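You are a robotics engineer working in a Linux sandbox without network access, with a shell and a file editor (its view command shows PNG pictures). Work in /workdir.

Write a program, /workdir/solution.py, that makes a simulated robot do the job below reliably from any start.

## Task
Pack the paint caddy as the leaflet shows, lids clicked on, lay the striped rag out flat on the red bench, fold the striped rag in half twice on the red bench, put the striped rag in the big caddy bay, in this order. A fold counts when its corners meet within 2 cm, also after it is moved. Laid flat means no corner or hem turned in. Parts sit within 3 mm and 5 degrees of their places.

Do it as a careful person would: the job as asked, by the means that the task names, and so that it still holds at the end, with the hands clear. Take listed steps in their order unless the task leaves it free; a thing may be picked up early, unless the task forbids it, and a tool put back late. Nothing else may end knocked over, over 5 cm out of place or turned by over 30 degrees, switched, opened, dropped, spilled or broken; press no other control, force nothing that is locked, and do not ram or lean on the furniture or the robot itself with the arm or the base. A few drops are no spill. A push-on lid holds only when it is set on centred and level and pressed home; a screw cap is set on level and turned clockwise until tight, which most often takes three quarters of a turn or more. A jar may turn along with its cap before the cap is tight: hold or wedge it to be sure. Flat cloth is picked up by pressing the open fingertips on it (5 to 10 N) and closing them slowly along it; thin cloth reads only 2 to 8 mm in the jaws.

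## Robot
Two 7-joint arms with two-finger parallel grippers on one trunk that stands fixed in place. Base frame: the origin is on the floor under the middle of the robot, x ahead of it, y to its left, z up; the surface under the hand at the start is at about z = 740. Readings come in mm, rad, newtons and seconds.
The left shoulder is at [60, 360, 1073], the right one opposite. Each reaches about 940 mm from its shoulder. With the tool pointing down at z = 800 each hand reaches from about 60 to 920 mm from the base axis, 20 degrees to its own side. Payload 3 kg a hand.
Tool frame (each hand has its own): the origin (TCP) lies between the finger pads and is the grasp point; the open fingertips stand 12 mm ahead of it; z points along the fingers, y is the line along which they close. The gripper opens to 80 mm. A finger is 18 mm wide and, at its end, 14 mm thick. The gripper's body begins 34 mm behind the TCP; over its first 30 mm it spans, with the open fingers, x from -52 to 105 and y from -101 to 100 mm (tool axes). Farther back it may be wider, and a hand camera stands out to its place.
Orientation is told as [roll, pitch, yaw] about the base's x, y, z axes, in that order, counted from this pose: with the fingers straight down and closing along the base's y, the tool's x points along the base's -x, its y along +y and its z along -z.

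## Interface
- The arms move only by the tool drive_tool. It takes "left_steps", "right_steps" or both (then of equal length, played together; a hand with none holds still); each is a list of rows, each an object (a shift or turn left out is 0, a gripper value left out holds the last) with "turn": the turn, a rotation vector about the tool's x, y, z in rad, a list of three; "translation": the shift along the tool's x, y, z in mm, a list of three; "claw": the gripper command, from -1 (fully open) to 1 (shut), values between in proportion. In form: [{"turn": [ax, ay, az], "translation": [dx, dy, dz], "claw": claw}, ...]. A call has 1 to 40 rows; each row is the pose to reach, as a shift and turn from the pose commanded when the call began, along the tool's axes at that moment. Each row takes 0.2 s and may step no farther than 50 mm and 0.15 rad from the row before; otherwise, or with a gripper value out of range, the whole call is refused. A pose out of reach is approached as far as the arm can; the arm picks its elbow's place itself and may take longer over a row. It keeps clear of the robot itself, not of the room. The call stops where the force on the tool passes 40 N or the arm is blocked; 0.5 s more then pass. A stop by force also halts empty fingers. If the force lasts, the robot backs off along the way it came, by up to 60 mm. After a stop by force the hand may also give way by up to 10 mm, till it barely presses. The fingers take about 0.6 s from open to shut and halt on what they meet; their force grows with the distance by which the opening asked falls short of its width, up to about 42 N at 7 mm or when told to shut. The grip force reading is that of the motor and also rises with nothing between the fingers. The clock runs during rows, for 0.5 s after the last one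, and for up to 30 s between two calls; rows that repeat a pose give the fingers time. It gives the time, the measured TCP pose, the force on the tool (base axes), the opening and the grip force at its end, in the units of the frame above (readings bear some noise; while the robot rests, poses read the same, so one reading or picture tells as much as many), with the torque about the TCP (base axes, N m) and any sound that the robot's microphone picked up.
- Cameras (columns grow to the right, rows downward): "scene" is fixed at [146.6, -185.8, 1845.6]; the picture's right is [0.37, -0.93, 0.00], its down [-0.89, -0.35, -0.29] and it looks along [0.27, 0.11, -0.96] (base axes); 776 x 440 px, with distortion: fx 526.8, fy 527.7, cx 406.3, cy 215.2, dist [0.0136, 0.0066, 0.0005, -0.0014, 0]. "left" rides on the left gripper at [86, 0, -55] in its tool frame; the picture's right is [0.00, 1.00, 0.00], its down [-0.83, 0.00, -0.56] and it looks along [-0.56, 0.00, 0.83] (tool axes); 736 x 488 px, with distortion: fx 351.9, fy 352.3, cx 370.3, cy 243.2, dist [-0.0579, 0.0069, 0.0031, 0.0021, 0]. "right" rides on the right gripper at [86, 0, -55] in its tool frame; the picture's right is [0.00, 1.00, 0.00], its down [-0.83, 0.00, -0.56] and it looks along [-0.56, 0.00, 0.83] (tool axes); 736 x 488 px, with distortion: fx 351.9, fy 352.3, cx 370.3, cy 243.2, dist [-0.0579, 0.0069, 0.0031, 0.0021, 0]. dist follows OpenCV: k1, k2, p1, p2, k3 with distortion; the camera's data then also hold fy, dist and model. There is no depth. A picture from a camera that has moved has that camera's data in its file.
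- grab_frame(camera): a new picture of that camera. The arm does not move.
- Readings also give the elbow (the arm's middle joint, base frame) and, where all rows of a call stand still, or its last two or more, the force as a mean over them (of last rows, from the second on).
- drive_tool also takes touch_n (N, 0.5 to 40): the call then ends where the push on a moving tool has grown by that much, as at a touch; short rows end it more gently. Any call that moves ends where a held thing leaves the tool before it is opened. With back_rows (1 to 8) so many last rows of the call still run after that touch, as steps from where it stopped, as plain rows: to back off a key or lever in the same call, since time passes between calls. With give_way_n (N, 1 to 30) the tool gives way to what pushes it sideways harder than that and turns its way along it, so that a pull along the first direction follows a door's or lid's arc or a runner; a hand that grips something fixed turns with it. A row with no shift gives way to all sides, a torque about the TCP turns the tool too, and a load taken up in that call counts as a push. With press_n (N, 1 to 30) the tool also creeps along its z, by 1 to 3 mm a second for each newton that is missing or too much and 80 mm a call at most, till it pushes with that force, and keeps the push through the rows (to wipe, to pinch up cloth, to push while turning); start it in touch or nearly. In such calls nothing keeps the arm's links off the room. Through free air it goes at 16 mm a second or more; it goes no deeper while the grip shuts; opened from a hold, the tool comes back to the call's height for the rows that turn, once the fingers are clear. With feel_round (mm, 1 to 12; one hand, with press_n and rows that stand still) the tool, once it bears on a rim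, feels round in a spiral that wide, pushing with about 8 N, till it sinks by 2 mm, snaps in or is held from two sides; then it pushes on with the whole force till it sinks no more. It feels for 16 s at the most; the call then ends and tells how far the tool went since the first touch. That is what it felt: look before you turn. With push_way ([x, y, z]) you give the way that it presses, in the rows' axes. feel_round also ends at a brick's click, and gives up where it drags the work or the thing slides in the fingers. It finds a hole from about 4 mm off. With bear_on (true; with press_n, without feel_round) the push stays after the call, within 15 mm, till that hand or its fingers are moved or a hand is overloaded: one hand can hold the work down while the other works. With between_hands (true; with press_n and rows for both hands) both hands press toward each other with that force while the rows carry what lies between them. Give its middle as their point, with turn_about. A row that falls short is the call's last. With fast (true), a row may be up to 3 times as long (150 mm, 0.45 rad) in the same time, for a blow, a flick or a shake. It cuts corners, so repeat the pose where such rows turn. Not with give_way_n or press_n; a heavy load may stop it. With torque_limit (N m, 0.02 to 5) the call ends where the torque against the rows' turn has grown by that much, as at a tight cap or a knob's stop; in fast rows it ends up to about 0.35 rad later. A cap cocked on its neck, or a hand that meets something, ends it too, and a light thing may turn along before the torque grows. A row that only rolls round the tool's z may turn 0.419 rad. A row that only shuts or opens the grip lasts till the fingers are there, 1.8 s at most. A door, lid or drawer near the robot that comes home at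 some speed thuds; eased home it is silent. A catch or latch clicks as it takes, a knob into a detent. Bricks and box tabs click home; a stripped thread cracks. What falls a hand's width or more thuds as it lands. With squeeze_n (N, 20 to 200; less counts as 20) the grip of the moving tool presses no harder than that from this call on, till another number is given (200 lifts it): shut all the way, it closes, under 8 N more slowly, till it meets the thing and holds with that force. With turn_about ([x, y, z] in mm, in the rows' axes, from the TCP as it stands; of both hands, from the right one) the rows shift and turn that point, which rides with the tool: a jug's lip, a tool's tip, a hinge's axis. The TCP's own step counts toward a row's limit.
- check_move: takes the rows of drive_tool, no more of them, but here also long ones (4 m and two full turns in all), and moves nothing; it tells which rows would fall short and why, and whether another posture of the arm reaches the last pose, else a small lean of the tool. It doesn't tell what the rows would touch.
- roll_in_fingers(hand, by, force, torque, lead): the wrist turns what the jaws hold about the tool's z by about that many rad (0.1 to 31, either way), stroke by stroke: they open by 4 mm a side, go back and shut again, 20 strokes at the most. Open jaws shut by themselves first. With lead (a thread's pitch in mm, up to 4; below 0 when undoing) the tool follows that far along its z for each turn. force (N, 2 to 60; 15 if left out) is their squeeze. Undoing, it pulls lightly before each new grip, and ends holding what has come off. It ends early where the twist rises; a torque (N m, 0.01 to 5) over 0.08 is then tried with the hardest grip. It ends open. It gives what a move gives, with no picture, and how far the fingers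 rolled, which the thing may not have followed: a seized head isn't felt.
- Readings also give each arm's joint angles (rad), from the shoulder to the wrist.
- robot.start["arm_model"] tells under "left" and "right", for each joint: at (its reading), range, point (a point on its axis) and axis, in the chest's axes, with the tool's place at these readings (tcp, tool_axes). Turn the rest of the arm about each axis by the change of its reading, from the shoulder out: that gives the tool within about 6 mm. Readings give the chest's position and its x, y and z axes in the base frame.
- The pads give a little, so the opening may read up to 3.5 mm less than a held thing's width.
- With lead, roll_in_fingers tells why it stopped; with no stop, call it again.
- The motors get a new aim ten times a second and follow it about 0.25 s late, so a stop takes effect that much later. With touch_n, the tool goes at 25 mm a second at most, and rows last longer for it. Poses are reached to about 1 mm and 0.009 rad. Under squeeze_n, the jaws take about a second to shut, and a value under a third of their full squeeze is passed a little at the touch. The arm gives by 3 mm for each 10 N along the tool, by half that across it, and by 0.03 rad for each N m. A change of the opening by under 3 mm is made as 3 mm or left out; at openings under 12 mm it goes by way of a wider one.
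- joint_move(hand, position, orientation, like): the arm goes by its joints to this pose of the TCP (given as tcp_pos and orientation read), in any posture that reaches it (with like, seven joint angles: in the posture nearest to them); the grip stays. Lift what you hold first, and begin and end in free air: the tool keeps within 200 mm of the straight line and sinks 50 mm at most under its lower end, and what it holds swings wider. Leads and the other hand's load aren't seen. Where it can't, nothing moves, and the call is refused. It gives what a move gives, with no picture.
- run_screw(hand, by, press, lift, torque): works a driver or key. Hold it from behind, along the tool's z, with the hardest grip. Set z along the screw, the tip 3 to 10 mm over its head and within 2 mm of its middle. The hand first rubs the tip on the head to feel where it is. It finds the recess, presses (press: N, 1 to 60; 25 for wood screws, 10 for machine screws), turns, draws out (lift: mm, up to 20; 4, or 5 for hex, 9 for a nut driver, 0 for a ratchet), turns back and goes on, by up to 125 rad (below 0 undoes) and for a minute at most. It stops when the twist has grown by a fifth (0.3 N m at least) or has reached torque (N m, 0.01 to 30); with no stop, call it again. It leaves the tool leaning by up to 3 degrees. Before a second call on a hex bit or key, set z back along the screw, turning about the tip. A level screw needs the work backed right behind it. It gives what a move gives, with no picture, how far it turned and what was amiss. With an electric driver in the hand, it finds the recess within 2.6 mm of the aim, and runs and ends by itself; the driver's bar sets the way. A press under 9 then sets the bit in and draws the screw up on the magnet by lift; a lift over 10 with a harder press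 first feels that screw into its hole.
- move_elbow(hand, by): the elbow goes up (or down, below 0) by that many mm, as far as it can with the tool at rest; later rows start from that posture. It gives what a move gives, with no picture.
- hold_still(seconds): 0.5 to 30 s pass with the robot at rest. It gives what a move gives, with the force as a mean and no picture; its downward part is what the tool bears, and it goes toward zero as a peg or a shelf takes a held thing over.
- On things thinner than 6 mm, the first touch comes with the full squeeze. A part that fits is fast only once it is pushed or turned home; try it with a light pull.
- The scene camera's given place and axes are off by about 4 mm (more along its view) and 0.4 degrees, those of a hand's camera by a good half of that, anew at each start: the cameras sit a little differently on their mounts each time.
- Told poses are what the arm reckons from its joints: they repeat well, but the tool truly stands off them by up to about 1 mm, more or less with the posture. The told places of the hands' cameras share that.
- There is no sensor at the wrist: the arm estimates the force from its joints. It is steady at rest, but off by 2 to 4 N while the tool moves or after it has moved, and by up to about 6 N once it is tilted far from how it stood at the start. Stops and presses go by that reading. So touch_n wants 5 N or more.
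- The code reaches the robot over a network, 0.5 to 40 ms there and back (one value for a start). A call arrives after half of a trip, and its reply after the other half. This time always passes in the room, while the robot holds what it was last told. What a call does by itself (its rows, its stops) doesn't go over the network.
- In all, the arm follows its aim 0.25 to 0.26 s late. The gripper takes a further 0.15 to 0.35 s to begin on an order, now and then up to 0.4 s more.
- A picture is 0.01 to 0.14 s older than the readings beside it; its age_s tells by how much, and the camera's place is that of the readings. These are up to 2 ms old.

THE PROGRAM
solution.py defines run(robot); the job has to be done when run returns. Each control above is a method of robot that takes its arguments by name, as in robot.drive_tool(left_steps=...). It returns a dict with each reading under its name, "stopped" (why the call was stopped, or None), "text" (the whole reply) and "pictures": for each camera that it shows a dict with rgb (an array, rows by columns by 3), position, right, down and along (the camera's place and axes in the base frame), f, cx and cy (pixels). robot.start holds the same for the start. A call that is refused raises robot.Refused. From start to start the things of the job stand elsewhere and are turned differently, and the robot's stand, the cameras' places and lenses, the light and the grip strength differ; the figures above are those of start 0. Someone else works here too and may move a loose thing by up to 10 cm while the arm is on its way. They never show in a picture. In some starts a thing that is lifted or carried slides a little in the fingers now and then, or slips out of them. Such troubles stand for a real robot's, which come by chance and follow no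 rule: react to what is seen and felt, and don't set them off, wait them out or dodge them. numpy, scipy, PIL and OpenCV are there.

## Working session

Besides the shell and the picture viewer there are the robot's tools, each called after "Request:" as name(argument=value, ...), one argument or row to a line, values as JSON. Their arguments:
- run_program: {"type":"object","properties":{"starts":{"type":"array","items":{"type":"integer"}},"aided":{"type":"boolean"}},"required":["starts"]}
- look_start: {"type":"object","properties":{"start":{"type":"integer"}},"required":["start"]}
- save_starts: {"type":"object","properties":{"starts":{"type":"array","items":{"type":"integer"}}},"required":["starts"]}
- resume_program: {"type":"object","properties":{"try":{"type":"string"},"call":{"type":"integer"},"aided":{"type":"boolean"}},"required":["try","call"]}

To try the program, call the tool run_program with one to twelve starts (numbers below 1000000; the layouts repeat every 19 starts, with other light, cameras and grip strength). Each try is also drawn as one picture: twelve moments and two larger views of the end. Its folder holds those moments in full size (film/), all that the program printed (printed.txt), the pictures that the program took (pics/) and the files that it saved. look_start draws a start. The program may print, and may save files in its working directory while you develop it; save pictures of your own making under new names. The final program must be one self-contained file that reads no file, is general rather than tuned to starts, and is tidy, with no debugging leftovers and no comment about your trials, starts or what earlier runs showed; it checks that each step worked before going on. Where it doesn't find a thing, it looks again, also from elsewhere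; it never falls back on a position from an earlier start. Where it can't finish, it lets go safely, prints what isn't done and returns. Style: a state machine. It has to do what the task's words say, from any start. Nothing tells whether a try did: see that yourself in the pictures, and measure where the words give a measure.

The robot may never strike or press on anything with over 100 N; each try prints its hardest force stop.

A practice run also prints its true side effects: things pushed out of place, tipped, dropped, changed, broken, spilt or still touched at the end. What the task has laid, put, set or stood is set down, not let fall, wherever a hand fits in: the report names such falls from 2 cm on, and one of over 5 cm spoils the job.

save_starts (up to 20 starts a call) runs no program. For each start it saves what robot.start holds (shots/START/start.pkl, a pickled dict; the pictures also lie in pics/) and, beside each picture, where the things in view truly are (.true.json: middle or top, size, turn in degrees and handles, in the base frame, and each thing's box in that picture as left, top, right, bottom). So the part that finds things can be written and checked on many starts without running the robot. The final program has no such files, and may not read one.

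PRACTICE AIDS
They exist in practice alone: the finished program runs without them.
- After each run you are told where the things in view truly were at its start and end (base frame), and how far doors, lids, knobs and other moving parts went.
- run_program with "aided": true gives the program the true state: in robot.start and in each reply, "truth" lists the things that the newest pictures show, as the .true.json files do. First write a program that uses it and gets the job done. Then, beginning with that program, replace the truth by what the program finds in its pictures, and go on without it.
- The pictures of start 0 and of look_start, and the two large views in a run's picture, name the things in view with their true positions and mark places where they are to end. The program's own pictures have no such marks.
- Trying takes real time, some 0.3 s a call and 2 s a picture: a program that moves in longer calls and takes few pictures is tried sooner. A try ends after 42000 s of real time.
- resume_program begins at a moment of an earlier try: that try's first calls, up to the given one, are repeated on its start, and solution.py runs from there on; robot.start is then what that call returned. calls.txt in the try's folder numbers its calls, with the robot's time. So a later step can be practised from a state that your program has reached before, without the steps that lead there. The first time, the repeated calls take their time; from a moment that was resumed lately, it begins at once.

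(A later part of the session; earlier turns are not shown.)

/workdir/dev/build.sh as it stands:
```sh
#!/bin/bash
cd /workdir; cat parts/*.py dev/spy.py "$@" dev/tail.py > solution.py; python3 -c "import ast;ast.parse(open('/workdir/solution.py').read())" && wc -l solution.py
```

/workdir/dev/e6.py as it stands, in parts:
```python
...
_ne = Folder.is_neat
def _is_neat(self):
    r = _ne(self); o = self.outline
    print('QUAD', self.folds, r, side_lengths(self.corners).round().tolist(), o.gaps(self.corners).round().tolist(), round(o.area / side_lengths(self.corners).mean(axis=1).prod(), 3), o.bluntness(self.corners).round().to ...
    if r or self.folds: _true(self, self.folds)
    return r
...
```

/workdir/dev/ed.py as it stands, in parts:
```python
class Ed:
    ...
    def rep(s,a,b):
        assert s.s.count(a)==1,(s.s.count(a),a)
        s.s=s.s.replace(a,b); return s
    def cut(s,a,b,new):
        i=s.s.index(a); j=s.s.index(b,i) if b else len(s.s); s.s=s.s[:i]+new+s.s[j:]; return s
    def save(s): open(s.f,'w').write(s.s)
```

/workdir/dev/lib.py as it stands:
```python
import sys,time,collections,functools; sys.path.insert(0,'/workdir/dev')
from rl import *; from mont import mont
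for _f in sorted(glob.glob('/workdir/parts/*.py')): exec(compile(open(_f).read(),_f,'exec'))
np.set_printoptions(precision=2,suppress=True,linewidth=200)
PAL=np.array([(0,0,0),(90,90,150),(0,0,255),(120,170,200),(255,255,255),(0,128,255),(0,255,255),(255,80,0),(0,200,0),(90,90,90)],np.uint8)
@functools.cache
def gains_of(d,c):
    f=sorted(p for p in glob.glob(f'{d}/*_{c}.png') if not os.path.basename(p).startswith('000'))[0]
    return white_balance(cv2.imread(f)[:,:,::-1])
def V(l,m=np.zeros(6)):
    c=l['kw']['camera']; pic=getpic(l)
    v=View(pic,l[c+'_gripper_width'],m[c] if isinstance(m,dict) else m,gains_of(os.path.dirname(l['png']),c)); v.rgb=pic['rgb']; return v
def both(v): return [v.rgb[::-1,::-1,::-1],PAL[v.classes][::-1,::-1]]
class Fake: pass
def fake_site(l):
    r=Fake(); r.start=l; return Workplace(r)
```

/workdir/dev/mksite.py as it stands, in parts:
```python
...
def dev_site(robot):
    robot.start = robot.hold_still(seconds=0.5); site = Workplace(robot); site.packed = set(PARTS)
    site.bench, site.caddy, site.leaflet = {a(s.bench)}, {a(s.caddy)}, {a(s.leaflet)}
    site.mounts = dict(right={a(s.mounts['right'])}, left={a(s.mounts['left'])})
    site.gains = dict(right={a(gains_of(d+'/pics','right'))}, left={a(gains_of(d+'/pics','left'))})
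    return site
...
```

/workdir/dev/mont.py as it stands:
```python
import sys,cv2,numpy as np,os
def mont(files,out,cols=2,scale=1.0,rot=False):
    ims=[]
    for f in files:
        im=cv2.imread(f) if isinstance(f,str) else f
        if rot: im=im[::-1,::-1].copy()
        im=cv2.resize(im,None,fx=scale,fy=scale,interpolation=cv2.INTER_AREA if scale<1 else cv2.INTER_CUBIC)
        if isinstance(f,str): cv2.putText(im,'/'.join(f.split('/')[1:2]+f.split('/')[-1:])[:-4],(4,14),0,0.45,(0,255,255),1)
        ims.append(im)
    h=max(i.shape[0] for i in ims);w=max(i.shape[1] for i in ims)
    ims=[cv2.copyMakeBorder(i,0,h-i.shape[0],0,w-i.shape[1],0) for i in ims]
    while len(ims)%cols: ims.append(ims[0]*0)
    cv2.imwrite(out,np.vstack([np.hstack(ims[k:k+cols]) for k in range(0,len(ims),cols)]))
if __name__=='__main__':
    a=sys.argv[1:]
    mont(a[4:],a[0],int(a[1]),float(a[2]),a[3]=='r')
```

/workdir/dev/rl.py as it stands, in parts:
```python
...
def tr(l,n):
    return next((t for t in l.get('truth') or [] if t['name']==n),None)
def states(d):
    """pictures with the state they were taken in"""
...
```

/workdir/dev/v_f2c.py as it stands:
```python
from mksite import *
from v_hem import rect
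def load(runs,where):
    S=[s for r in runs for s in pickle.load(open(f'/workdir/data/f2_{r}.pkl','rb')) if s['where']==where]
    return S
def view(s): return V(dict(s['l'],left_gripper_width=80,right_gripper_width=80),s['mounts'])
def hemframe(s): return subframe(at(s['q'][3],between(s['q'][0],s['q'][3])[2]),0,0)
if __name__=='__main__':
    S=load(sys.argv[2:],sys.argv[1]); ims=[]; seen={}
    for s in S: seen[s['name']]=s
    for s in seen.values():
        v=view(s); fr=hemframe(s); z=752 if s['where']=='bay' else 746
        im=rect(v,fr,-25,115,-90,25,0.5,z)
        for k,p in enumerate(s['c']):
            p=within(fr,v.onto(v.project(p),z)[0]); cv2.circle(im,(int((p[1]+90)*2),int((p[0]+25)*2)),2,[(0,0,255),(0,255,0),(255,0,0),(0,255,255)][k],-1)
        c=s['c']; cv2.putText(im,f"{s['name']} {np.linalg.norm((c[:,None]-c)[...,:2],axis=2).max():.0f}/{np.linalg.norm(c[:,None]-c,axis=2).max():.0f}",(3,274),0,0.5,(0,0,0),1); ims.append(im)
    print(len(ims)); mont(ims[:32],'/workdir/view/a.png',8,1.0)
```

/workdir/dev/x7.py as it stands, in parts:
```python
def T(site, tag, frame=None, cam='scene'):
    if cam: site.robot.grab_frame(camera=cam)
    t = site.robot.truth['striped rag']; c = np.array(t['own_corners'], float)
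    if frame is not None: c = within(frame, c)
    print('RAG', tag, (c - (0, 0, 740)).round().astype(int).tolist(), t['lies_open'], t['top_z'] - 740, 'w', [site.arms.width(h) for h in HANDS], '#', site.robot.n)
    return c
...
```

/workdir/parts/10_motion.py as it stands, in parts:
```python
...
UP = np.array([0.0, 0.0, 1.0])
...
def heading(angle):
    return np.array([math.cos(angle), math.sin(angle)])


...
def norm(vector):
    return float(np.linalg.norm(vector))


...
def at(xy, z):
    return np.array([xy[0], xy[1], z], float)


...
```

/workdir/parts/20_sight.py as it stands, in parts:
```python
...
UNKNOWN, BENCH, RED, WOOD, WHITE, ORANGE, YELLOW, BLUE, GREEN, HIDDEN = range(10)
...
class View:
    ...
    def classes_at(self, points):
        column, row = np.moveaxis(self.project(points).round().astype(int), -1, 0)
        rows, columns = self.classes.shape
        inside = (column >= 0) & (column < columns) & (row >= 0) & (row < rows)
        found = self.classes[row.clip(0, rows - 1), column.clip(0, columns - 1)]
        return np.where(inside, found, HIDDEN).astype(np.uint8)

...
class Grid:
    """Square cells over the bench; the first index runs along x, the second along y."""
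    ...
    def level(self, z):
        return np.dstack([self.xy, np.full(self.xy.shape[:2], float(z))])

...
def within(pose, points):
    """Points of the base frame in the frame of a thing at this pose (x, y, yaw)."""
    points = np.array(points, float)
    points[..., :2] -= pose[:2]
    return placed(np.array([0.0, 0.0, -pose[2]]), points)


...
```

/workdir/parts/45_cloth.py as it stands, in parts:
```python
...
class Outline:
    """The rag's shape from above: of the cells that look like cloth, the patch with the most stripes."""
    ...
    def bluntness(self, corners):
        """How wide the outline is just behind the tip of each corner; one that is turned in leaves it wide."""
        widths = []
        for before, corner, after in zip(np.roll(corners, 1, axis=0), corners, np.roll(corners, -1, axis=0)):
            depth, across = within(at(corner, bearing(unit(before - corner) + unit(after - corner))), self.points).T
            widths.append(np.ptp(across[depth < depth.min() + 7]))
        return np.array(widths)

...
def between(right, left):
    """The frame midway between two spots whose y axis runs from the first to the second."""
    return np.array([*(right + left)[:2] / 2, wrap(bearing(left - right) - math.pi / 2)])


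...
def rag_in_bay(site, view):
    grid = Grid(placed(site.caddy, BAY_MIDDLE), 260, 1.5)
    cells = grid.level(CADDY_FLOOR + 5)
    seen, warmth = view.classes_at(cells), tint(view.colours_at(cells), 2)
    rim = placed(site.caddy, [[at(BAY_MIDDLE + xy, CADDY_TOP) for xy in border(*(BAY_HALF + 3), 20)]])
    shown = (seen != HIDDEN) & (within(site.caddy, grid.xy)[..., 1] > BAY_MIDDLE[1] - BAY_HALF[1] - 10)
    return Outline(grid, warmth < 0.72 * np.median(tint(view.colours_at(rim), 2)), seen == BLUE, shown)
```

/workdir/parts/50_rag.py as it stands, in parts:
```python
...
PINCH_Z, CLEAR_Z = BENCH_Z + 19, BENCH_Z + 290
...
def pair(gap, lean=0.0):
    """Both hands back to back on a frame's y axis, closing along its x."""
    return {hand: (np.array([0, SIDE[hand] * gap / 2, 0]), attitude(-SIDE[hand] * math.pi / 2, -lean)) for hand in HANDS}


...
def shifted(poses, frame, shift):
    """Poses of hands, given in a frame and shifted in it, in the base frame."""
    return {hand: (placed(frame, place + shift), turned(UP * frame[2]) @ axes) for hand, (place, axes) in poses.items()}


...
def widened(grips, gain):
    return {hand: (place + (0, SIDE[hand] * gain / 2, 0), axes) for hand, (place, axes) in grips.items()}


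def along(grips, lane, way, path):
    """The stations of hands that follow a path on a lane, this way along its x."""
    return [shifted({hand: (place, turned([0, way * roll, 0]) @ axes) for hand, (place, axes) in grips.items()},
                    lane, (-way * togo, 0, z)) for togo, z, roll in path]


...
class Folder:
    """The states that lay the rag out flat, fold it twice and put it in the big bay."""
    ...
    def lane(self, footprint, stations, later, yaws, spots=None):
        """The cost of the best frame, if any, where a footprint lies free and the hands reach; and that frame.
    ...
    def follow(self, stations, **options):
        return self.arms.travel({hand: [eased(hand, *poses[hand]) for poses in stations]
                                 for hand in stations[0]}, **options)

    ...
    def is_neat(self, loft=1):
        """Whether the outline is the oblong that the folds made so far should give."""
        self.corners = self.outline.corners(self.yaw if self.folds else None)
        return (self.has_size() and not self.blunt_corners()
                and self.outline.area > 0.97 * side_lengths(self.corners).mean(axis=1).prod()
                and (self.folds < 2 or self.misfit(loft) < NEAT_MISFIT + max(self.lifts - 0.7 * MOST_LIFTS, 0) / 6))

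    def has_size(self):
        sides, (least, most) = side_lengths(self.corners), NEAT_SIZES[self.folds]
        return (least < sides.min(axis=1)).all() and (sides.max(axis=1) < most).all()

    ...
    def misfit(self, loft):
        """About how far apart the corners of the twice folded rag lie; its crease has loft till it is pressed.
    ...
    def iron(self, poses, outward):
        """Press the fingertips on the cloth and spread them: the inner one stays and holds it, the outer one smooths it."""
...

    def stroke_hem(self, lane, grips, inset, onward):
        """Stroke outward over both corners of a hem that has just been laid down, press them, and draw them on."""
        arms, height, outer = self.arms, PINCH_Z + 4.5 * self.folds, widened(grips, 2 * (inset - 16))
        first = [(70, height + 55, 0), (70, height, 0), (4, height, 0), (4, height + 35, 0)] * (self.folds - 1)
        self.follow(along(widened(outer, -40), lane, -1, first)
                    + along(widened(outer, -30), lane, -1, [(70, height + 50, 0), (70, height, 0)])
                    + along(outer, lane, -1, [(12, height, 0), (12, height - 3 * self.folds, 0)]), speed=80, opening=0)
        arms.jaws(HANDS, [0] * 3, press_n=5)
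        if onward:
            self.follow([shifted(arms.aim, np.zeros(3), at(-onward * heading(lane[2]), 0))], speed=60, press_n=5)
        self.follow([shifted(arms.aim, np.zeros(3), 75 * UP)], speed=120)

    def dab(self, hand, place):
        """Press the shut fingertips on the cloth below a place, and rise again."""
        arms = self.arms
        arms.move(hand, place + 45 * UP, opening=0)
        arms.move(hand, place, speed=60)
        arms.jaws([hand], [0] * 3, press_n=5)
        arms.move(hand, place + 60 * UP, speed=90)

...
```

```bash
cd /workdir
cat dev/ed.py; cat dev/t_dry.py; cat dev/d_fold2.py | head -50; sed -n 362,396p data/059_start173/printed.txt | cut -c1-260
```

```text
class Ed:
    def __init__(s,f): s.f='/workdir/'+f; s.s=open(s.f).read()
    def rep(s,a,b):
        assert s.s.count(a)==1,(s.s.count(a),a)
        s.s=s.s.replace(a,b); return s
    def cut(s,a,b,new):
        i=s.s.index(a); j=s.s.index(b,i) if b else len(s.s); s.s=s.s[:i]+new+s.s[j:]; return s
    def save(s): open(s.f,'w').write(s.s)
from lib import *
import traceback
def layout(s):
    T={}
    for f in glob.glob(f'/workdir/shots/{s}/pics/*.true.json'):
        j=json.load(open(f)); j=j if isinstance(j,list) else j.get('things',j)
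        T.update({t['name']:t for t in j})
    return T
LF=[(262,235),(232,177),(234,220),(233,207),(188,229),(259,282),(191,151),(245,240),(241,248),(166,132),(193,166),(244,255),(240,297),(216,140),(228,175),(223,160),(223,215),(205,259),(246,254)]
class Bot:
    class Refused(Exception): pass
    def __init__(s):
        s.p={h:PARKING[h] for h in HANDS}; s.w={h:80 for h in HANDS}; s.start=s.read(); s.t=0; s.worst={}; s.state=''
    def read(s,stopped=None):
        r={'stopped':stopped,'text':''}
        for h,(p,a) in s.p.items():
            r[h+'_tcp_pos']=p; r[h+'_orientation']=Rotation.from_matrix(a@FINGERS_DOWN).as_euler('xyz'); r[h+'_gripper_width']=max(s.w[h],3.5); r[h+'_joint angles']=[0,0,0,0,0,1,0]
        return r
    def drive_tool(s,**kw):
        for h in HANDS:
            p,a=s.p[h]
            for st in kw.get(h+'_steps',[]):
                q,b=p+a@st['translation'],a@turned(st['turn'])
                assert norm(q-s.p[h][0])<=50 and norm(turn_between(b,s.p[h][1]))<=.15
                s.p[h]=q,b
                if 'claw' in st: s.w[h]=(1-st['claw'])*40
                for k,v in (('far',stretch(h,q,b)-700),('near',235-stretch(h,q,b)),('twist',100*(abs(angles(h,q,b)[1])-2.7)),('hit',-clearance(q,b,s.w[h],s.obs))):
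                    if v>0: s.worst[s.state,h,k]=max(s.worst.get((s.state,h,k),0),round(v))
        s.t+=.5+.2*len(kw.get('left_steps') or kw['right_steps'])
        return s.read('the force on the tool' if kw.get('touch_n')==5 else None)
def poly(site,pts,stripe=0.0):
    g=Grid(site.bench,640,2.0); m=cv2.fillPoly(np.zeros(g.xy.shape[:2],np.uint8),[((np.array(pts)-g.origin)/2)[:,::-1].round().astype(np.int32)],1)>0
    return Outline(g,m,(g.xy@heading(stripe+math.pi/2))%48<8,m|~m)
def dry(s,verbose=False):
    T=layout(s); b=Bot(); site=Workplace(b); f=Folder(site)
    xy=lambda t:np.array(t.get('centre',t.get('top')))[:2]
    cad=xy(next(t for n,t in T.items() if n=='paint caddy')); site.caddy=at(cad,0); site.bench=at(cad+(155,275),0)
    site.leaflet=at(cad+LF[s%19]-(0,210),0)
    site.packed=set(PARTS); site.mounts={h:np.zeros(6) for h in HANDS}; b.obs=site.obstacles()
    rag=T['striped rag']; c=np.array(rag['own_corners'])[:,:2]; f.spot=np.array(rag['centre'][:2])
    site.look=lambda h:None; site.find_caddy_from_above=lambda:site.look_at("right", at(placed(site.caddy, BAY_MIDDLE + (50, 0)), CADDY_FLOOR), 330, attitude(site.caddy[2], 0.5))
    cur=[poly(site,[c[2],c[2]-(280,0),c[2]-(300,60),c[2]-(280,120),c[2]-(40,140),c[2]-(0,90)])]; lanes=[]
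    def see(hand,spot,distance):
        site.look_at(hand,at(spot+(0.2*distance,0),740),distance,attitude(0,.5))
        f.outline=cur[0]; return cur[0]
    f.see=see; dr=f.drape; chir=(-1)**(s//19+s)*CH
    def drape(frame,ways,path,size,*a,**k):
        l=dr(frame,ways,path,size,*a,**k); lanes.append(((l-site.caddy)*(1,1,57.3)).round().astype(int).tolist())
        way=-np.sign(within(l,f.spot)[0]); lanes[-1].append(int(way))
        if path is TRAIL_PATH: cur[0]=poly(site,placed(l,[(0,0),(-240,90),(-480,0),(-240,-90)]),l[2]+chir*.6); lanes.pop()
        elif path is SPAN_PATH: cur[0]=poly(site,placed(l,[(0,255),(-way*230,105),(-way*170,0),(-way*230,-105),(0,-255)]),l[2]+math.pi/2+(way*.57 if LONG else -way*.57)); lanes.pop()
        else: d,e=size[0]-28,214; cur[0]=poly(site,placed(l,[(way*18,e),(-way*d,e),(-way*d,-e),(way*18,-e)]),l[2]+math.pi/2)
        return l
    f.drape=drape
    def fa(frame,l,reach):
        d,e=((218,146),(148,109))[f.folds]; cur[0]=poly(site,placed(l,[(0,e),(d,e),(d,-e),(0,-e)])); return l
    f.find_again=fa; f.left_behind=lambda s:False; ne=f.is_neat; f.is_neat=lambda:ne() and f.spreads>=int(os.environ.get('SP',1)); f.fold_once=f.fold_twice=f.fold_over; tu=f.turn_rag
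    def turn():
        r=tu(); cur[0]=poly(site,placed(at(f.spot,f.yaw),QUADRANTS*(74,109))); return r
    f.turn_rag=turn; sh=f.stroke_hem
    def stroke(l,g,i,onward):
        sh(l,g,i,onward); d,e=((218,146),(148,109))[f.folds-1]; cur[0]=poly(site,placed(subframe(l,-onward,0),[(0,e),(d,e),(d,-e),(0,-e)])); lanes[-1].append(round(onward))
    f.stroke_hem=stroke
    pp=f.pinch_pose
    def pinch_pose(hand,spot,yaw,*a):
        r=pp(hand,spot,yaw,*a)
        if not r: print('  nopinch',b.state,hand,spot.round(),[(l,round(stretch(hand,at(spot,PINCH_Z),attitude(yaw,-l))),round(clearance(at(spot,PINCH_Z),attitude(yaw,-l),46,b.obs))) for l in (a[0] if a else (0,.15,-.15,.3,-.3))])
        return r
    f.pinch_pose=pinch_pose
    st=State.READ_RAG; n=0
    try:
        while st is not State.CHECK_BAY and n<22:
            if verbose: print(st.name,None if f.corners is None else f.corners.round().tolist())
            b.state=st.name; n+=1; st=getattr(f,st.name.lower())()
    except Setback as e: print('  SETBACK',b.state,e)
    print(LONG,s,site.bench[:2],n,round(b.t),str(lanes).replace(' ',''),' '.join(f'{k[0][:7]}/{k[1][0]}/{k[2]}={v}' for k,v in b.worst.items()))
import lib; lib.print=lambda *a:None; lib.match_pattern=lambda v,p,z,m,*a:(m,1)
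for LONG,CH in eval(os.environ.get("K","((1,1),(1,-1),(0,1))")):
    for s in map(int,sys.argv[1:] or range(19)): dry(s,'V' in os.environ)
from mksite import *
import re,ast
def samples(d):
    site,S=mksite(d); L={l['n']:l for _,l in S}; out=[]; k=0; st=''; pics=[]; order=None; taken=''; tries=0
    for line in open(d+'/printed.txt'):
        if line.startswith('=='): prev,st,pics=st,line.split()[1],[]
        if line.startswith('== FOLD_ONCE'): k+=1; taken=''
        m=re.match(r'\s+#(\d+) ',line)
        if m and int(m.group(1)) in L: pics.append(L[int(m.group(1))])
        m=re.match(r'RAG mid (\[\[.*?\]\])',line)
        if m and st=='FOLD_ONCE':
            c=np.array(ast.literal_eval(m.group(1)),float); order=np.array([(0 if z<50 else 1) if y<0 else (3 if z<50 else 2) for _,y,z in c]).argsort()
        m=re.match(r'RAG taken (\S+)',line)
        if m: taken=m.group(1)
        if line.startswith('QUAD 2') and pics:
            bay=st=='CHECK_BAY'; l=pics[0] if not bay else [p for p in pics if p['kw']['camera']=='right'][-1]
            c=np.array(tr(l,'striped rag')['own_corners'],float)[order]
            v=V(l,site.mounts); site.arms.reading=l
            try:
                if bay:
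                    t=tr(l,'paint caddy'); pose,score=find_pattern([v],CADDY_PATTERN,CADDY_TOP,site.caddy,130); site.caddy=fit_edges(v,pose,CADDY_EDGES)[0]
                    o=rag_in_bay(site,v); yaw=site.caddy[2]-np.pi/2
                else:
                    o,_=outline_of(site,l); yaw=None
                    best=[o.corners(y) for y in np.arange(4)*np.pi/2]; q=min(best,key=lambda q:norm(q[3]-c[:,:2].mean(0))); yaw=between(q[0],q[3])[2]
                q=o.corners(yaw)
            except Exception as e: print('skip',d,k,e); continue
            out.append(dict(name=f"{d.split('start')[1]}.{k}",where='bay' if bay else 'bench',prev=prev,taken=taken,png=l['png'],l={a:l[a] for a in('cams','png','kw','n')},mounts=site.mounts,caddy=site.caddy.copy(),q=q,c=c,points=o.points,area=o.area,gaps=o.gaps(q)))
    return out
if __name__=='__main__':
    for run in sys.argv[1:]:
        out=[]
        for d in sorted(glob.glob(f'/workdir/data/{run}_start*')): out+=samples(d) if 'QUAD 2' in open(d+'/printed.txt').read() else []
        pickle.dump(out,open(f'/workdir/data/f2_{run}.pkl','wb')); print(run,len(out))
== FOLD_ONCE  765
  #301 t=422.8 r=2.2 L15 [509.2, 256.4, 1030.1] o[-0.004, -0.249, -1.572] F[0.2, 1.0, 0.0] w45.8 R15 [508.0, -64.6, 1028.0] o[0.0, -0.246, 1.574] F[0.5, -0.7, -2.3] w45.8  
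  #302 t=426.3 r=2.1 L14 [623.7, 82.0, 1030.8] o[0.002, -0.253, 3.019] F[1.5, 1.9, -1.5] w45.8 R14 [393.1, 108.9, 1028.6] o[-0.004, -0.25, -0.119] F[0.9, 0.3, -2.7] w45.8  
  #303 t=428.2 r=1.2 L7 [625.0, 94.8, 781.3] o[-0.016, -0.202, 3.026] F[2.1, 0.3, -0.1] w45.8 R7 [393.6, 121.6, 779.5] o[0.016, -0.269, -0.122] F[0.3, -0.7, -3.1] w45.8  
  #304 t=429.6 r=1.5 L2 [624.5, 94.8, 759.2] o[-0.016, -0.202, 3.026] F[0.6, 0.2, 0.7] w45.8 R2 [394.0, 121.2, 756.9] o[0.016, -0.269, -0.122] F[1.2, 0.6, -1.2] w45.8 {'touch_n': 10} 
  #305 t=430.8 r=3.0 L3 [623.9, 95.5, 755.0] o[-0.019, -0.199, 3.028] F[-0.6, 0.0, 7.3] w45.8 R3 [395.1, 122.2, 755.0] o[0.021, -0.269, -0.122] F[-2.3, -3.7, 9.9] w46.2 {'press_n': 8.0} 
  #306 t=434.5 r=12.4 L14 [626.8, 113.2, 755.5] o[-0.019, -0.197, 3.019] F[0.3, -2.1, 8.1] w3.1 R14 [399.2, 141.0, 755.5] o[0.019, -0.274, -0.131] F[2.7, -2.4, 8.9] w3.5 {'press_n': 8.0} 
  #307 pic left
  #308 pic right
  #309 t=436.1 r=5.2 L5 [627.9, 135.1, 791.0] o[-0.021, -0.202, 3.021] F[1.6, 0.5, -0.5] w2.8 R5 [400.8, 160.4, 790.3] o[0.014, -0.272, -0.128] F[1.3, -0.3, -1.5] w2.8  
  #310 t=442.5 r=21.7 L29 [606.0, 100.6, 870.2] o[-0.017, -0.197, 3.006] F[-0.7, 0.5, -0.4] w2.8 R29 [378.9, 131.5, 868.9] o[0.023, -0.276, -0.141] F[2.1, 0.0, -2.1] w2.8  
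  #311 pic left
  #312 pic right
  #313 pic left
  #314 pic right
RAG refound [-14.0, 2.0, -0.4]
RAG mid [[140, 159, 116], [140, -127, 122], [1, -140, 1], [4, 153, 1]] 0.54 136.0 w [2.8, 2.8] # 314
  #315 t=445.2 r=12.5 L10 [602.6, 208.4, 778.6] o[0.489, -0.174, 2.904] F[0.8, 1.0, 1.1] w2.8 R10 [376.2, 241.0, 778.5] o[-0.492, -0.244, -0.014] F[-0.1, -0.5, -2.7] w2.8  
  #316 pic left
  #317 pic right
RAG over [[41, 140, 30], [37, -145, 35], [-4, -139, 1], [4, 153, 1]] 0.5 48.0 w [2.8, 2.8] # 317
RAG hands [[29.0, 112.0, 39.0], [29.0, -117.0, 38.0]]
  #318 t=446.7 r=4.8 L1 [603.0, 208.6, 778.5] o[0.49, -0.169, 2.904] F[1.4, 1.6, 1.2] w39.5 R1 [375.9, 241.2, 778.2] o[-0.492, -0.244, -0.014] F[0.6, -0.4, -2.6] w39.9  
  #319 t=448.8 r=2.4 L8 [608.3, 244.0, 838.2] o[0.183, -0.193, 2.962] F[0.6, 1.8, -1.5] w39.5 R8 [381.1, 276.9, 838.5] o[-0.185, -0.267, -0.096] F[1.4, -1.0, -3.2] w39.9  
  #320 pic left
RAG gone [[40, 145, 5], [51, -149, 7], [-4, -139, 1], [4, 153, 1]] 0.5 19.0 w [39.5, 39.9] # 320
  #321 pic right
  #322 t=452.2 r=6.9 L14 [624.1, 220.8, 760.8] o[-0.019, -0.197, 3.0] F[0.0, -0.6, 0.2] w0.0 R14 [364.5, 258.6, 761.0] o[0.023, -0.272, -0.152] F[1.5, -0.9, -1.3] w0.0  
  #323 t=453.4 r=5.0 L3 [623.3, 221.2, 757.6] o[-0.019, -0.196, 3.0] F[3.1, 1.6, 3.7] w0.0 R3 [367.2, 259.4, 757.6] o[0.023, -0.272, -0.152] F[-0.8, -2.1, 8.0] w0.0 {'press_n': 5} 
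  #324 t=454.1 r=2.6 L1 [623.9, 223.8, 757.3] o[-0.019, -0.196, 2.999] F[0.8, -1.0, 4.4] w0.0 R1 [368.3, 262.8, 757.5] o[0.021, -0.272, -0.152] F[0.2, -2.7, 7.4] w0.0 {'press_n': 5} 
  #325 t=455.6 r=4.8 L5 [623.5, 225.4, 829.5] o[-0.019, -0.197, 3.0] F[0.9, 2.0, -0.9] w0.0 R5 [368.3, 261.4, 828.1] o[0.023, -0.272, -0.152] F[2.4, 1.4, -1.4] w0.0  
  #326 pic left
RAG stroked [[-3, 143, 16], [18, -145, 17], [-6, -139, 1], [6, 154, 2]] 0.51 18.0 w [0.0, 0.0] # 326
  #327 pic right
  #328 t=460.1 r=3.1 L19 [477.6, 285.7, 1028.3] o[0.0, -0.25, -1.571] F[0.7, 0.1, -1.5] w0.0 R19 [477.6, -36.7, 1025.3] o[0.003, -0.253, 1.573] F[1.6, 1.5, -1.2] w0.0  
```

```bash
cd /workdir/dev; cat > /tmp/p61.py <<'E'
import sys; sys.path.insert(0,'/workdir/dev')
from ed import Ed
e=Ed('parts/50_rag.py')
e.cut('    def stroke_hem(self','    def dab(self','''    def stroke_hem(self, lane, grips, inset, onward):
        """Iron both corners of a hem that has just been laid down, and draw them on."""
        arms, outward = self.arms, -heading(lane[2])
        poses = along(widened(grips, 2 * (inset - 19)), lane, -1, [(84, PINCH_Z + 3 * self.folds, 0)])[0]
        self.follow([shifted(poses, np.zeros(3), 55 * UP)], opening=12)
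        self.iron(poses, outward)
        if onward:
            self.follow([shifted(arms.aim, np.zeros(3), at(onward * outward, 0))], speed=60, press_n=5)
        self.follow([shifted(arms.aim, np.zeros(3), 75 * UP)], speed=120)

''').save()
e=Ed('dev/e6.py')
e.rep('def _is_neat(self):\n    r = _ne(self); o = self.outline','def _is_neat(self, loft=1):\n    r = _ne(self, loft); o = self.outline')
e.rep("o.bluntness(self.corners).round().tolist())","o.bluntness(self.corners).round().tolist(), round(self.misfit(loft), 1) if self.folds == 2 and self.has_size() else '', 'lifts', self.lifts)").save()
e=Ed('dev/t_dry.py'); e.rep('f.is_neat=lambda:ne() and','f.is_neat=lambda loft=1:ne(loft) and').save()
E
python3 /tmp/p61.py; python3 mksite.py /workdir/data/059_start173; cat site.py.txt
python3 - <<'E'
from lib import *
S=states('/workdir/data/059_start173'); L={l['n']:l for _,l in S}
c=np.array(tr(L[320],'striped rag')['own_corners'])[:,:2]; want=np.array([[40, 145], [51, -149], [-4, -139], [4, 153]])
r=least_squares(lambda f:(within(f,c)-want).ravel(),[490,250,-1.7]); print(r.x,r.cost)
E
cat > e20.py <<'E'

def run(robot):
    site = dev_site(robot); f = Folder(site); lane = np.array(LANE); f.folds = 1; f.last = lane
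    grips = pair(229, 0.2); grips['right'] = pair(229, 0.27)['right']
    grips = {h: (p + (2, -3, 0), a) for h, (p, a) in grips.items()}
    T(site, 'before', lane, 'left')
    f.stroke_hem(lane, grips, 32, 0)
    f.last = lane
    f.stroke_hem(lane, grips, 32, 20)
E
```

```text
def dev_site(robot):
    robot.start = robot.hold_still(seconds=0.5); site = Workplace(robot); site.packed = set(PARTS)
    site.bench, site.caddy, site.leaflet = np.array([618.0, 28.0, 0.0]), np.array([465.0, -248.0, 0.00146]), np.array([702.0, -224.0, -0.13963])
    site.mounts = dict(right=np.array([0.11468, -0.37529, -0.49127, 0.00036, 0.00529, -0.00156]), left=np.array([0.33803, 1.50786, -4.82846, 0.00273, 0.0019, -0.00312]))
    site.gains = dict(right=np.array([0.98157, 1.0, 0.99806]), left=np.array([1.01237, 1.0, 0.99845]))
    return site
[496.24 253.37  -1.71] 0.21275059120348094
```

```bash
cd /workdir/dev; sed -i 's/LANE/[496.24, 253.37, -1.7100]/' e20.py
python3 - <<'E'
from lib import *
S=states('/workdir/data/059_start173'); L={l['n']:l for _,l in S}
c=np.array(tr(L[320],'striped rag')['own_corners'])[:,:2]; want=np.array([[40, 145], [51, -149], [-4, -139], [4, 153]])
r=least_squares(lambda f:(within(f,c)-want).ravel(),[490,250,-1.7]); print(r.x[2]*1000)
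E
cat d_feat.py | head -40; cat lib.py | head -40; cd ..; dev/build.sh dev/e6.py dev/site.py.txt dev/x7.py dev/e20.py
```

```text
-1712.7351556451588
from v_f2c import *
out=[]
for run in sys.argv[1:]:
    for s in pickle.load(open(f'/workdir/data/f2_{run}.pkl','rb')):
        v=view(s); d=os.path.dirname(os.path.dirname(s['png'])); site=fake_site(readlog.__call__(d)[0]) if False else None
        class Site: pass
        site=Site(); site.caddy=s['caddy']
        if s['where']=='bay': o=rag_in_bay(site,v); xy=o.grid.xy; m=o.mask; b=o.blue; cell=1.5
        else:
            g=Grid(s['q'].mean(axis=0),200,2.0); xy=g.xy; cell=2.0
            m=np.zeros(xy.shape[:2],np.uint8); ij=((s['points']-g.origin)/2).round().astype(np.int32)[:,::-1]; cv2.fillPoly(m,[ij],1); m=m>0
            b=(v.classes_at(g.level(743))==BLUE)&m
        s.update(blue=xy[b],cell=cell,run=run); out.append(s)
pickle.dump(out,open('/workdir/data/f2_all.pkl','wb')); print(len(out))
import sys,time,collections,functools; sys.path.insert(0,'/workdir/dev')
from rl import *; from mont import mont
for _f in sorted(glob.glob('/workdir/parts/*.py')): exec(compile(open(_f).read(),_f,'exec'))
np.set_printoptions(precision=2,suppress=True,linewidth=200)
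PAL=np.array([(0,0,0),(90,90,150),(0,0,255),(120,170,200),(255,255,255),(0,128,255),(0,255,255),(255,80,0),(0,200,0),(90,90,90)],np.uint8)
@functools.cache
def gains_of(d,c):
    f=sorted(p for p in glob.glob(f'{d}/*_{c}.png') if not os.path.basename(p).startswith('000'))[0]
    return white_balance(cv2.imread(f)[:,:,::-1])
def V(l,m=np.zeros(6)):
    c=l['kw']['camera']; pic=getpic(l)
    v=View(pic,l[c+'_gripper_width'],m[c] if isinstance(m,dict) else m,gains_of(os.path.dirname(l['png']),c)); v.rgb=pic['rgb']; return v
def both(v): return [v.rgb[::-1,::-1,::-1],PAL[v.classes][::-1,::-1]]
class Fake: pass
def fake_site(l):
    r=Fake(); r.start=l; return Workplace(r)
2744 solution.py
```

```bash
cd /workdir/dev; sed -i 's/-1.7100/-1.71274/' e20.py; cd ..; dev/build.sh dev/e6.py dev/site.py.txt dev/x7.py dev/e20.py; cd dev
cat > t_gate.py <<'E'
from v_f2c import *
rows=[]
for s in pickle.load(open('/workdir/data/f2_all.pkl','rb')):
    if s['run'] not in ('042','059','041'): continue
    v=view(s)
    class Site: pass
    site=Site(); site.caddy=s['caddy']
    if s['where']=='bay': o=rag_in_bay(site,v)
    else:
        g=Grid(s['q'].mean(axis=0),200,2.0)
        m=np.zeros(g.xy.shape[:2],np.uint8); ij=((s['points']-g.origin)/2).round().astype(np.int32)[:,::-1]; cv2.fillPoly(m,[ij],1); m=m>0
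        o=Outline(g,m,v.classes_at(g.level(743))==BLUE,m|~m)
    f=Folder.__new__(Folder); f.outline=o; f.folds=2; f.lifts=0; f.yaw=between(s['q'][0],s['q'][3])[2]; loft=int(s['where']!='bay')
    r=f.is_neat(loft); c=s['c']; d=c[:,None]-c
    print(s['run'],s['name'],s['where'],s['prev'][:6],r,round(f.misfit(loft),1),f.has_size(),'xy',round(np.linalg.norm(d[...,:2],axis=2).max()),'3d',round(np.linalg.norm(d,axis=2).max()))
E
(python3 t_gate.py > /tmp/gate.txt 2>&1; SP=2 K="((1,-1),)" python3 t_dry.py > /tmp/dry.txt 2>&1) &
sleep 1
```

```text
2744 solution.py
```

Request:
resume_program(
  try="059_start173",
  call=320,
  aided=true,
)

```text
start 173: the program ran to its end; ended at 472 s after 19 calls; force stops 0; side effects: none; picture: runs/060_start173/film.png
truly, at the start (base frame, mm): green sample pot middle [553.0, 485.0, 771.0], turned -116.0 degrees; blue sample pot middle [442.0, 314.0, 771.0], turned 169.0 degrees; yellow sample pot middle [570.0, 288.0, 771.0], turned -168.0 degrees; orange sample pot middle [464.0, 459.0, 771.0], turned -19.0 degrees; sash brush middle [495.0, 10.0, 748.0], turned -112.0 degrees; green pot lid middle [351.0, 315.0, 747.0], turned 71.0 degrees; blue pot lid middle [330.0, 97.0, 747.0], turned 6.0 degrees; yellow pot lid middle [344.0, 529.0, 747.0], turned 48.0 degrees; orange pot lid middle [370.0, 209.0, 747.0], turned -10.0 degrees; striped rag middle [627.0, 158.0, 759.0], its own corners [[521.0, 162.0, 741.0], [625.0, 207.0, 741.0], [793.0, 192.0, 741.0], [614.0, 206.0, 794.0]], 23% lying open; red bench top [620.0, 25.0, 740.0], turned -90.0 degrees; big caddy bay top [465.0, -181.0, 746.0], turned -90.0 degrees; leaflet middle [796.0, -240.0, 873.0], turned -98.0 degrees; paint caddy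 middle [465.0, -250.0, 758.0], turned -90.0 degrees
truly, at the end (base frame, mm): striped rag middle [486.0, 177.0, 742.0], its own corners [[642.0, 264.0, 750.0], [354.0, 287.0, 756.0], [362.0, 304.0, 741.0], [653.0, 247.0, 742.0]], 51% lying open; red bench top [620.0, 25.0, 740.0], turned -90.0 degrees
```

```bash
cd /workdir; cut -c1-250 runs/060_start173/printed.txt | head -40; cat /tmp/dry.txt; grep -c . /tmp/gate.txt; awk '$3=="bay"' /tmp/gate.txt | sort -k6 -n | head -60
```

```text
  #1 t=449.9 r=0.8 L0 [608.3, 244.2, 838.1] o[0.185, -0.194, 2.962] F[0.8, 1.6, -1.0] w39.5 R0 [381.0, 276.9, 838.3] o[-0.185, -0.267, -0.096] F[1.3, -0.9, -3.2] w39.9 {'seconds': 0.5} 
  #2 pic left
RAG before [[40, 145, 5], [51, -149, 7], [-4, -139, 1], [4, 153, 1]] 0.5 19.0 w [39.5, 39.9] # 2
  #3 t=451.3 r=1.1 L4 [607.0, 151.6, 816.9] o[-0.005, -0.203, 3.002] F[0.6, 0.6, -1.4] w11.5 R4 [354.8, 186.7, 816.8] o[0.002, -0.271, -0.139] F[1.3, -0.2, -2.2] w11.9  
  #4 t=452.4 r=1.0 L2 [607.2, 151.0, 783.8] o[-0.007, -0.197, 3.002] F[1.7, 1.1, -1.4] w11.5 R2 [355.1, 187.5, 784.2] o[0.014, -0.271, -0.142] F[1.5, -0.2, -1.6] w11.9  
  #5 t=453.9 r=1.5 L2 [607.0, 150.7, 762.3] o[-0.007, -0.197, 3.002] F[1.4, -0.4, 0.2] w11.5 R2 [355.0, 186.8, 761.6] o[0.016, -0.269, -0.142] F[0.6, 0.0, -2.9] w11.9 {'touch_n': 10} 
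  #6 t=455.0 r=3.3 L3 [606.4, 151.1, 756.8] o[-0.007, -0.196, 3.002] F[0.9, 2.2, 3.5] w11.5 R3 [357.5, 187.4, 757.0] o[0.016, -0.269, -0.142] F[-0.3, -1.1, 8.3] w11.9 {'press_n': 6} 
  #7 t=458.8 r=16.3 L14 [610.7, 183.6, 756.7] o[-0.009, -0.199, 2.995] F[-0.1, -1.7, 6.8] w79.8 R14 [362.4, 220.5, 757.0] o[0.005, -0.269, -0.15] F[3.5, -2.6, 8.4] w79.8 {'press_n': 6} 
  #8 t=460.3 r=4.1 L5 [610.5, 185.0, 828.2] o[-0.018, -0.204, 2.998] F[0.6, -0.2, -1.4] w79.4 R5 [362.6, 219.7, 826.8] o[0.012, -0.269, -0.152] F[1.7, 0.5, -2.7] w79.8  
  #9 pic left
RAG stroked [[-12, 139, 11], [11, -148, 15], [-7, -144, 1], [2, 153, 2]] 0.51 17.0 w [79.4, 79.8] # 9
  #10 pic right
  #11 t=461.8 r=1.3 L2 [606.8, 151.8, 813.1] o[-0.005, -0.203, 3.009] F[1.1, 1.9, -0.4] w11.5 R2 [354.7, 186.7, 817.7] o[0.0, -0.272, -0.138] F[2.8, -0.9, -3.4] w11.5  
  #12 t=462.9 r=1.1 L2 [607.3, 151.7, 780.4] o[-0.017, -0.204, 3.011] F[0.6, 0.1, -0.3] w11.5 R2 [354.7, 186.9, 784.6] o[0.012, -0.27, -0.141] F[1.3, -2.0, -2.5] w11.5  
  #13 t=464.4 r=2.2 L2 [607.2, 152.2, 758.5] o[-0.019, -0.204, 3.011] F[2.3, 0.8, 0.3] w11.5 R2 [354.8, 186.0, 762.7] o[0.012, -0.27, -0.139] F[1.6, -0.2, -2.5] w11.5 {'touch_n': 10} 
  #14 t=465.5 r=5.2 L3 [607.1, 151.8, 756.8] o[-0.016, -0.2, 3.011] F[0.5, 1.4, 6.4] w11.5 R3 [357.1, 187.5, 757.0] o[0.012, -0.27, -0.139] F[0.2, -1.9, 6.5] w11.5 {'press_n': 6} 
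  #15 t=469.2 r=16.8 L14 [612.5, 184.3, 757.0] o[-0.009, -0.201, 2.995] F[-0.2, -0.3, 5.3] w79.4 R14 [362.3, 220.2, 756.9] o[0.005, -0.273, -0.145] F[1.1, -3.2, 8.1] w79.8 {'press_n': 6} 
  #16 t=470.6 r=5.7 L4 [614.9, 203.9, 756.9] o[-0.009, -0.201, 2.995] F[0.0, -3.3, 4.8] w79.4 R4 [365.6, 239.9, 757.1] o[0.005, -0.274, -0.145] F[1.7, -3.6, 7.4] w79.8 {'press_n': 5} 
  #17 t=472.1 r=4.4 L5 [613.9, 204.8, 829.4] o[-0.016, -0.206, 2.999] F[2.1, 2.3, -1.3] w79.4 R5 [365.2, 239.4, 828.1] o[0.01, -0.274, -0.146] F[2.4, 0.5, -2.6] w79.8  
  #18 pic left
RAG stroked [[-11, 143, 10], [7, -146, 16], [-11, -140, 1], [4, 156, 2]] 0.51 17.0 w [79.4, 79.8] # 18
  #19 pic right
real 68
                                                                                                                                                                                                                                                          
1 0 [570. -75.] 22 265 [[55,605,-6,-1],[55,605,-6,-1,0,0]] FOLD_ON/l/hit=4
1 1 [620. -25.] 22 266 [[195,525,-6,1],[195,525,-6,1,0,0]] 
1 2 [620.  25.] 22 266 [[-55,595,-6,-1],[-55,595,-6,-1,0,0]] 
1 3 [670. -75.] 22 267 [[155,555,-6,1],[155,555,-6,1,0,0]] 
1 4 [720. -75.] 22 265 [[-95,595,-6,-1],[-95,595,-6,-1,0,0]] 
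1 5 [720. -25.] 22 266 [[135,455,-6,1],[135,455,-6,1,0,0]] 
1 6 [670.  75.] 22 267 [[-95,555,-6,-1],[-95,555,-6,-1,51,0]] 
1 7 [720.  25.] 22 266 [[125,435,-6,1],[125,435,-6,1,0,0]] 
1 8 [770.  75.] 22 267 [[-135,475,-6,-1],[-135,475,-6,-1,81,0]] 
1 9 [670. -75.] 22 267 [[165,515,-6,1],[165,515,-6,1,0,0]] 
1 10 [620. -25.] 22 265 [[-15,585,-6,-1],[-15,585,-6,-1,0,0]] 
1 11 [620. -75.] 22 266 [[195,585,-6,1],[195,585,-6,1,0,0]] SPREAD_/r/hit=1
1 12 [ 670. -125.] 22 264 [[-45,615,-6,-1],[-45,615,-6,-1,0,0]] 
1 13 [720.  75.] 22 270 [[-115,535,-6,-1],[-105,535,-6,-1,61,0]] 
1 14 [670. -75.] 22 265 [[-45,595,-6,-1],[-45,595,-6,-1,0,0]] 
1 15 [770.  75.] 22 271 [[-125,485,-6,-1],[-125,485,-6,-1,81,0]] 
1 16 [ 720. -125.] 22 264 [[-85,605,-6,-1],[-85,605,-6,-1,0,0]] 
1 17 [720. -25.] 22 268 [[-105,595,-6,-1],[-105,585,-6,-1,0,0]] 
1 18 [620. -25.] 22 266 [[-25,605,-6,-1],[-25,605,-6,-1,0,0]] FOLD_TW/r/hit=1
285
042 162.3 bay STOW_R True 5.1 True xy 11 3d 18
059 176.2 bay STOW_R True 7.6 True xy 11 3d 17
041 148.1 bay STOW_R True 7.9 True xy 6 3d 12
059 189.2 bay STOW_R True 8.6 True xy 10 3d 11
059 178.3 bay STOW_R True 8.9 True xy 20 3d 22
042 156.2 bay STOW_R True 9.6 True xy 11 3d 15
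041 150.2 bay STOW_R True 9.7 True xy 7 3d 9
059 173.2 bay STOW_R True 9.7 True xy 9 3d 13
059 182.3 bay CENTRE True 9.7 True xy 6 3d 13
059 187.1 bay STOW_R True 10.0 True xy 10 3d 10
059 189.2 bay CENTRE True 10.2 True xy 10 3d 11
042 168.4 bay CENTRE True 10.5 True xy 18 3d 20
042 168.4 bay STOW_R True 10.5 True xy 17 3d 18
042 169.1 bay STOW_R True 10.9 True xy 14 3d 18
059 182.3 bay STOW_R True 11.4 True xy 6 3d 14
041 148.3 bay CENTRE True 12.2 True xy 17 3d 25
041 148.3 bay STOW_R True 12.2 True xy 17 3d 26
041 135.1 bay STOW_R True 12.5 True xy 14 3d 15
059 180.2 bay CENTRE True 12.8 True xy 8 3d 9
041 145.1 bay STOW_R True 13.1 True xy 10 3d 16
059 178.2 bay CENTRE True 13.4 True xy 12 3d 13
059 178.2 bay STOW_R True 15.1 True xy 10 3d 17
059 180.2 bay STOW_R True 15.1 True xy 9 3d 10
059 172.2 bay CENTRE True 16.4 True xy 12 3d 15
059 172.1 bay CENTRE True 17.4 True xy 13 3d 13
042 168.2 bay CENTRE True 17.6 True xy 18 3d 24
042 165.1 bay STOW_R False 18.0 True xy 21 3d 23
059 183.2 bay CENTRE False 18.0 True xy 13 3d 14
059 189.1 bay STOW_R False 18.0 True xy 25 3d 25
042 168.2 bay STOW_R False 18.2 True xy 18 3d 24
059 183.2 bay STOW_R False 18.2 True xy 11 3d 21
041 139.1 bay STOW_R False 18.9 True xy 9 3d 13
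042 168.1 bay STOW_R False 19.4 True xy 18 3d 22
041 143.1 bay STOW_R False 19.6 True xy 14 3d 17
041 148.2 bay STOW_R False 21.2 True xy 26 3d 31
042 169.6 bay CENTRE False 21.2 True xy 31 3d 32
041 141.1 bay STOW_R False 21.3 True xy 21 3d 21
041 148.2 bay CENTRE False 21.4 True xy 26 3d 31
059 189.1 bay CENTRE False 21.9 True xy 21 3d 22
059 185.2 bay CENTRE False 22.2 True xy 23 3d 23
059 185.2 bay STOW_R False 22.2 False xy 28 3d 29
042 169.6 bay STOW_R False 22.3 True xy 31 3d 32
059 178.1 bay STOW_R False 24.4 True xy 18 3d 18
059 178.3 bay CENTRE False 24.4 True xy 20 3d 24
042 155.2 bay CENTRE False 25.1 True xy 24 3d 30
059 183.3 bay STOW_R False 25.3 True xy 26 3d 29
042 155.2 bay STOW_R False 27.6 True xy 24 3d 30
042 157.3 bay CENTRE False 27.7 True xy 20 3d 23
059 171.3 bay STOW_R False 27.9 True xy 30 3d 34
041 146.1 bay CENTRE False 29.2 True xy 26 3d 27
041 135.2 bay STOW_R False 30.0 True xy 26 3d 26
041 146.1 bay STOW_R False 30.3 True xy 27 3d 28
041 140.1 bay STOW_R False 30.5 True xy 28 3d 28
059 172.2 bay STOW_R False 30.7 False xy 13 3d 18
041 135.2 bay CENTRE False 30.8 True xy 26 3d 27
042 157.3 bay STOW_R False 31.5 False xy 20 3d 24
059 171.2 bay STOW_R False 32.2 True xy 39 3d 39
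059 171.2 bay CENTRE False 32.4 True xy 39 3d 39
041 146.2 bay STOW_R False 32.8 True xy 27 3d 27
041 146.2 bay CENTRE False 34.0 True xy 27 3d 27
```

```bash
cd /workdir; ls runs/060_start173/pics | tail; cat dev/pm.sh; grep -n -B12 "== FOLD_ONCE  765" data/059_start173/printed.txt | grep -E "QUAD|TRUE"
```

```text
364_left.json
364_left.png
371_left.json
371_left.png
372_right.json
372_right.png
381_left.json
381_left.png
382_right.json
382_right.png
#!/bin/bash
# pm.sh RUN out cols scale n1 n2 ...
cd /workdir; r=$1; o=$2; c=$3; s=$4; shift 4; f=""; for n in "$@"; do f="$f $(ls runs/$r/pics/$(printf %03d $n)_*.png)"; done; python3 dev/mont.py view/$o.png $c $s r $f
360-QUAD 0 True [[436.0, 432.0], [294.0, 290.0]] [6.0, 7.0, 4.0, 4.0] 0.999 [16.0, 21.0, 18.0, 17.0]
361-TRUE 0 [[653, 81, 741], [364, 117, 741], [407, 548, 741], [697, 504, 741]] xy 528 3d 528 0.98 747.0
```

```bash
cd /workdir; python3 dev/mont.py view/a.png 2 0.8 r runs/060_start173/pics/364_left.png runs/060_start173/pics/371_left.png runs/060_start173/pics/372_right.png runs/060_start173/pics/382_right.png
```

```text
(no output)
```

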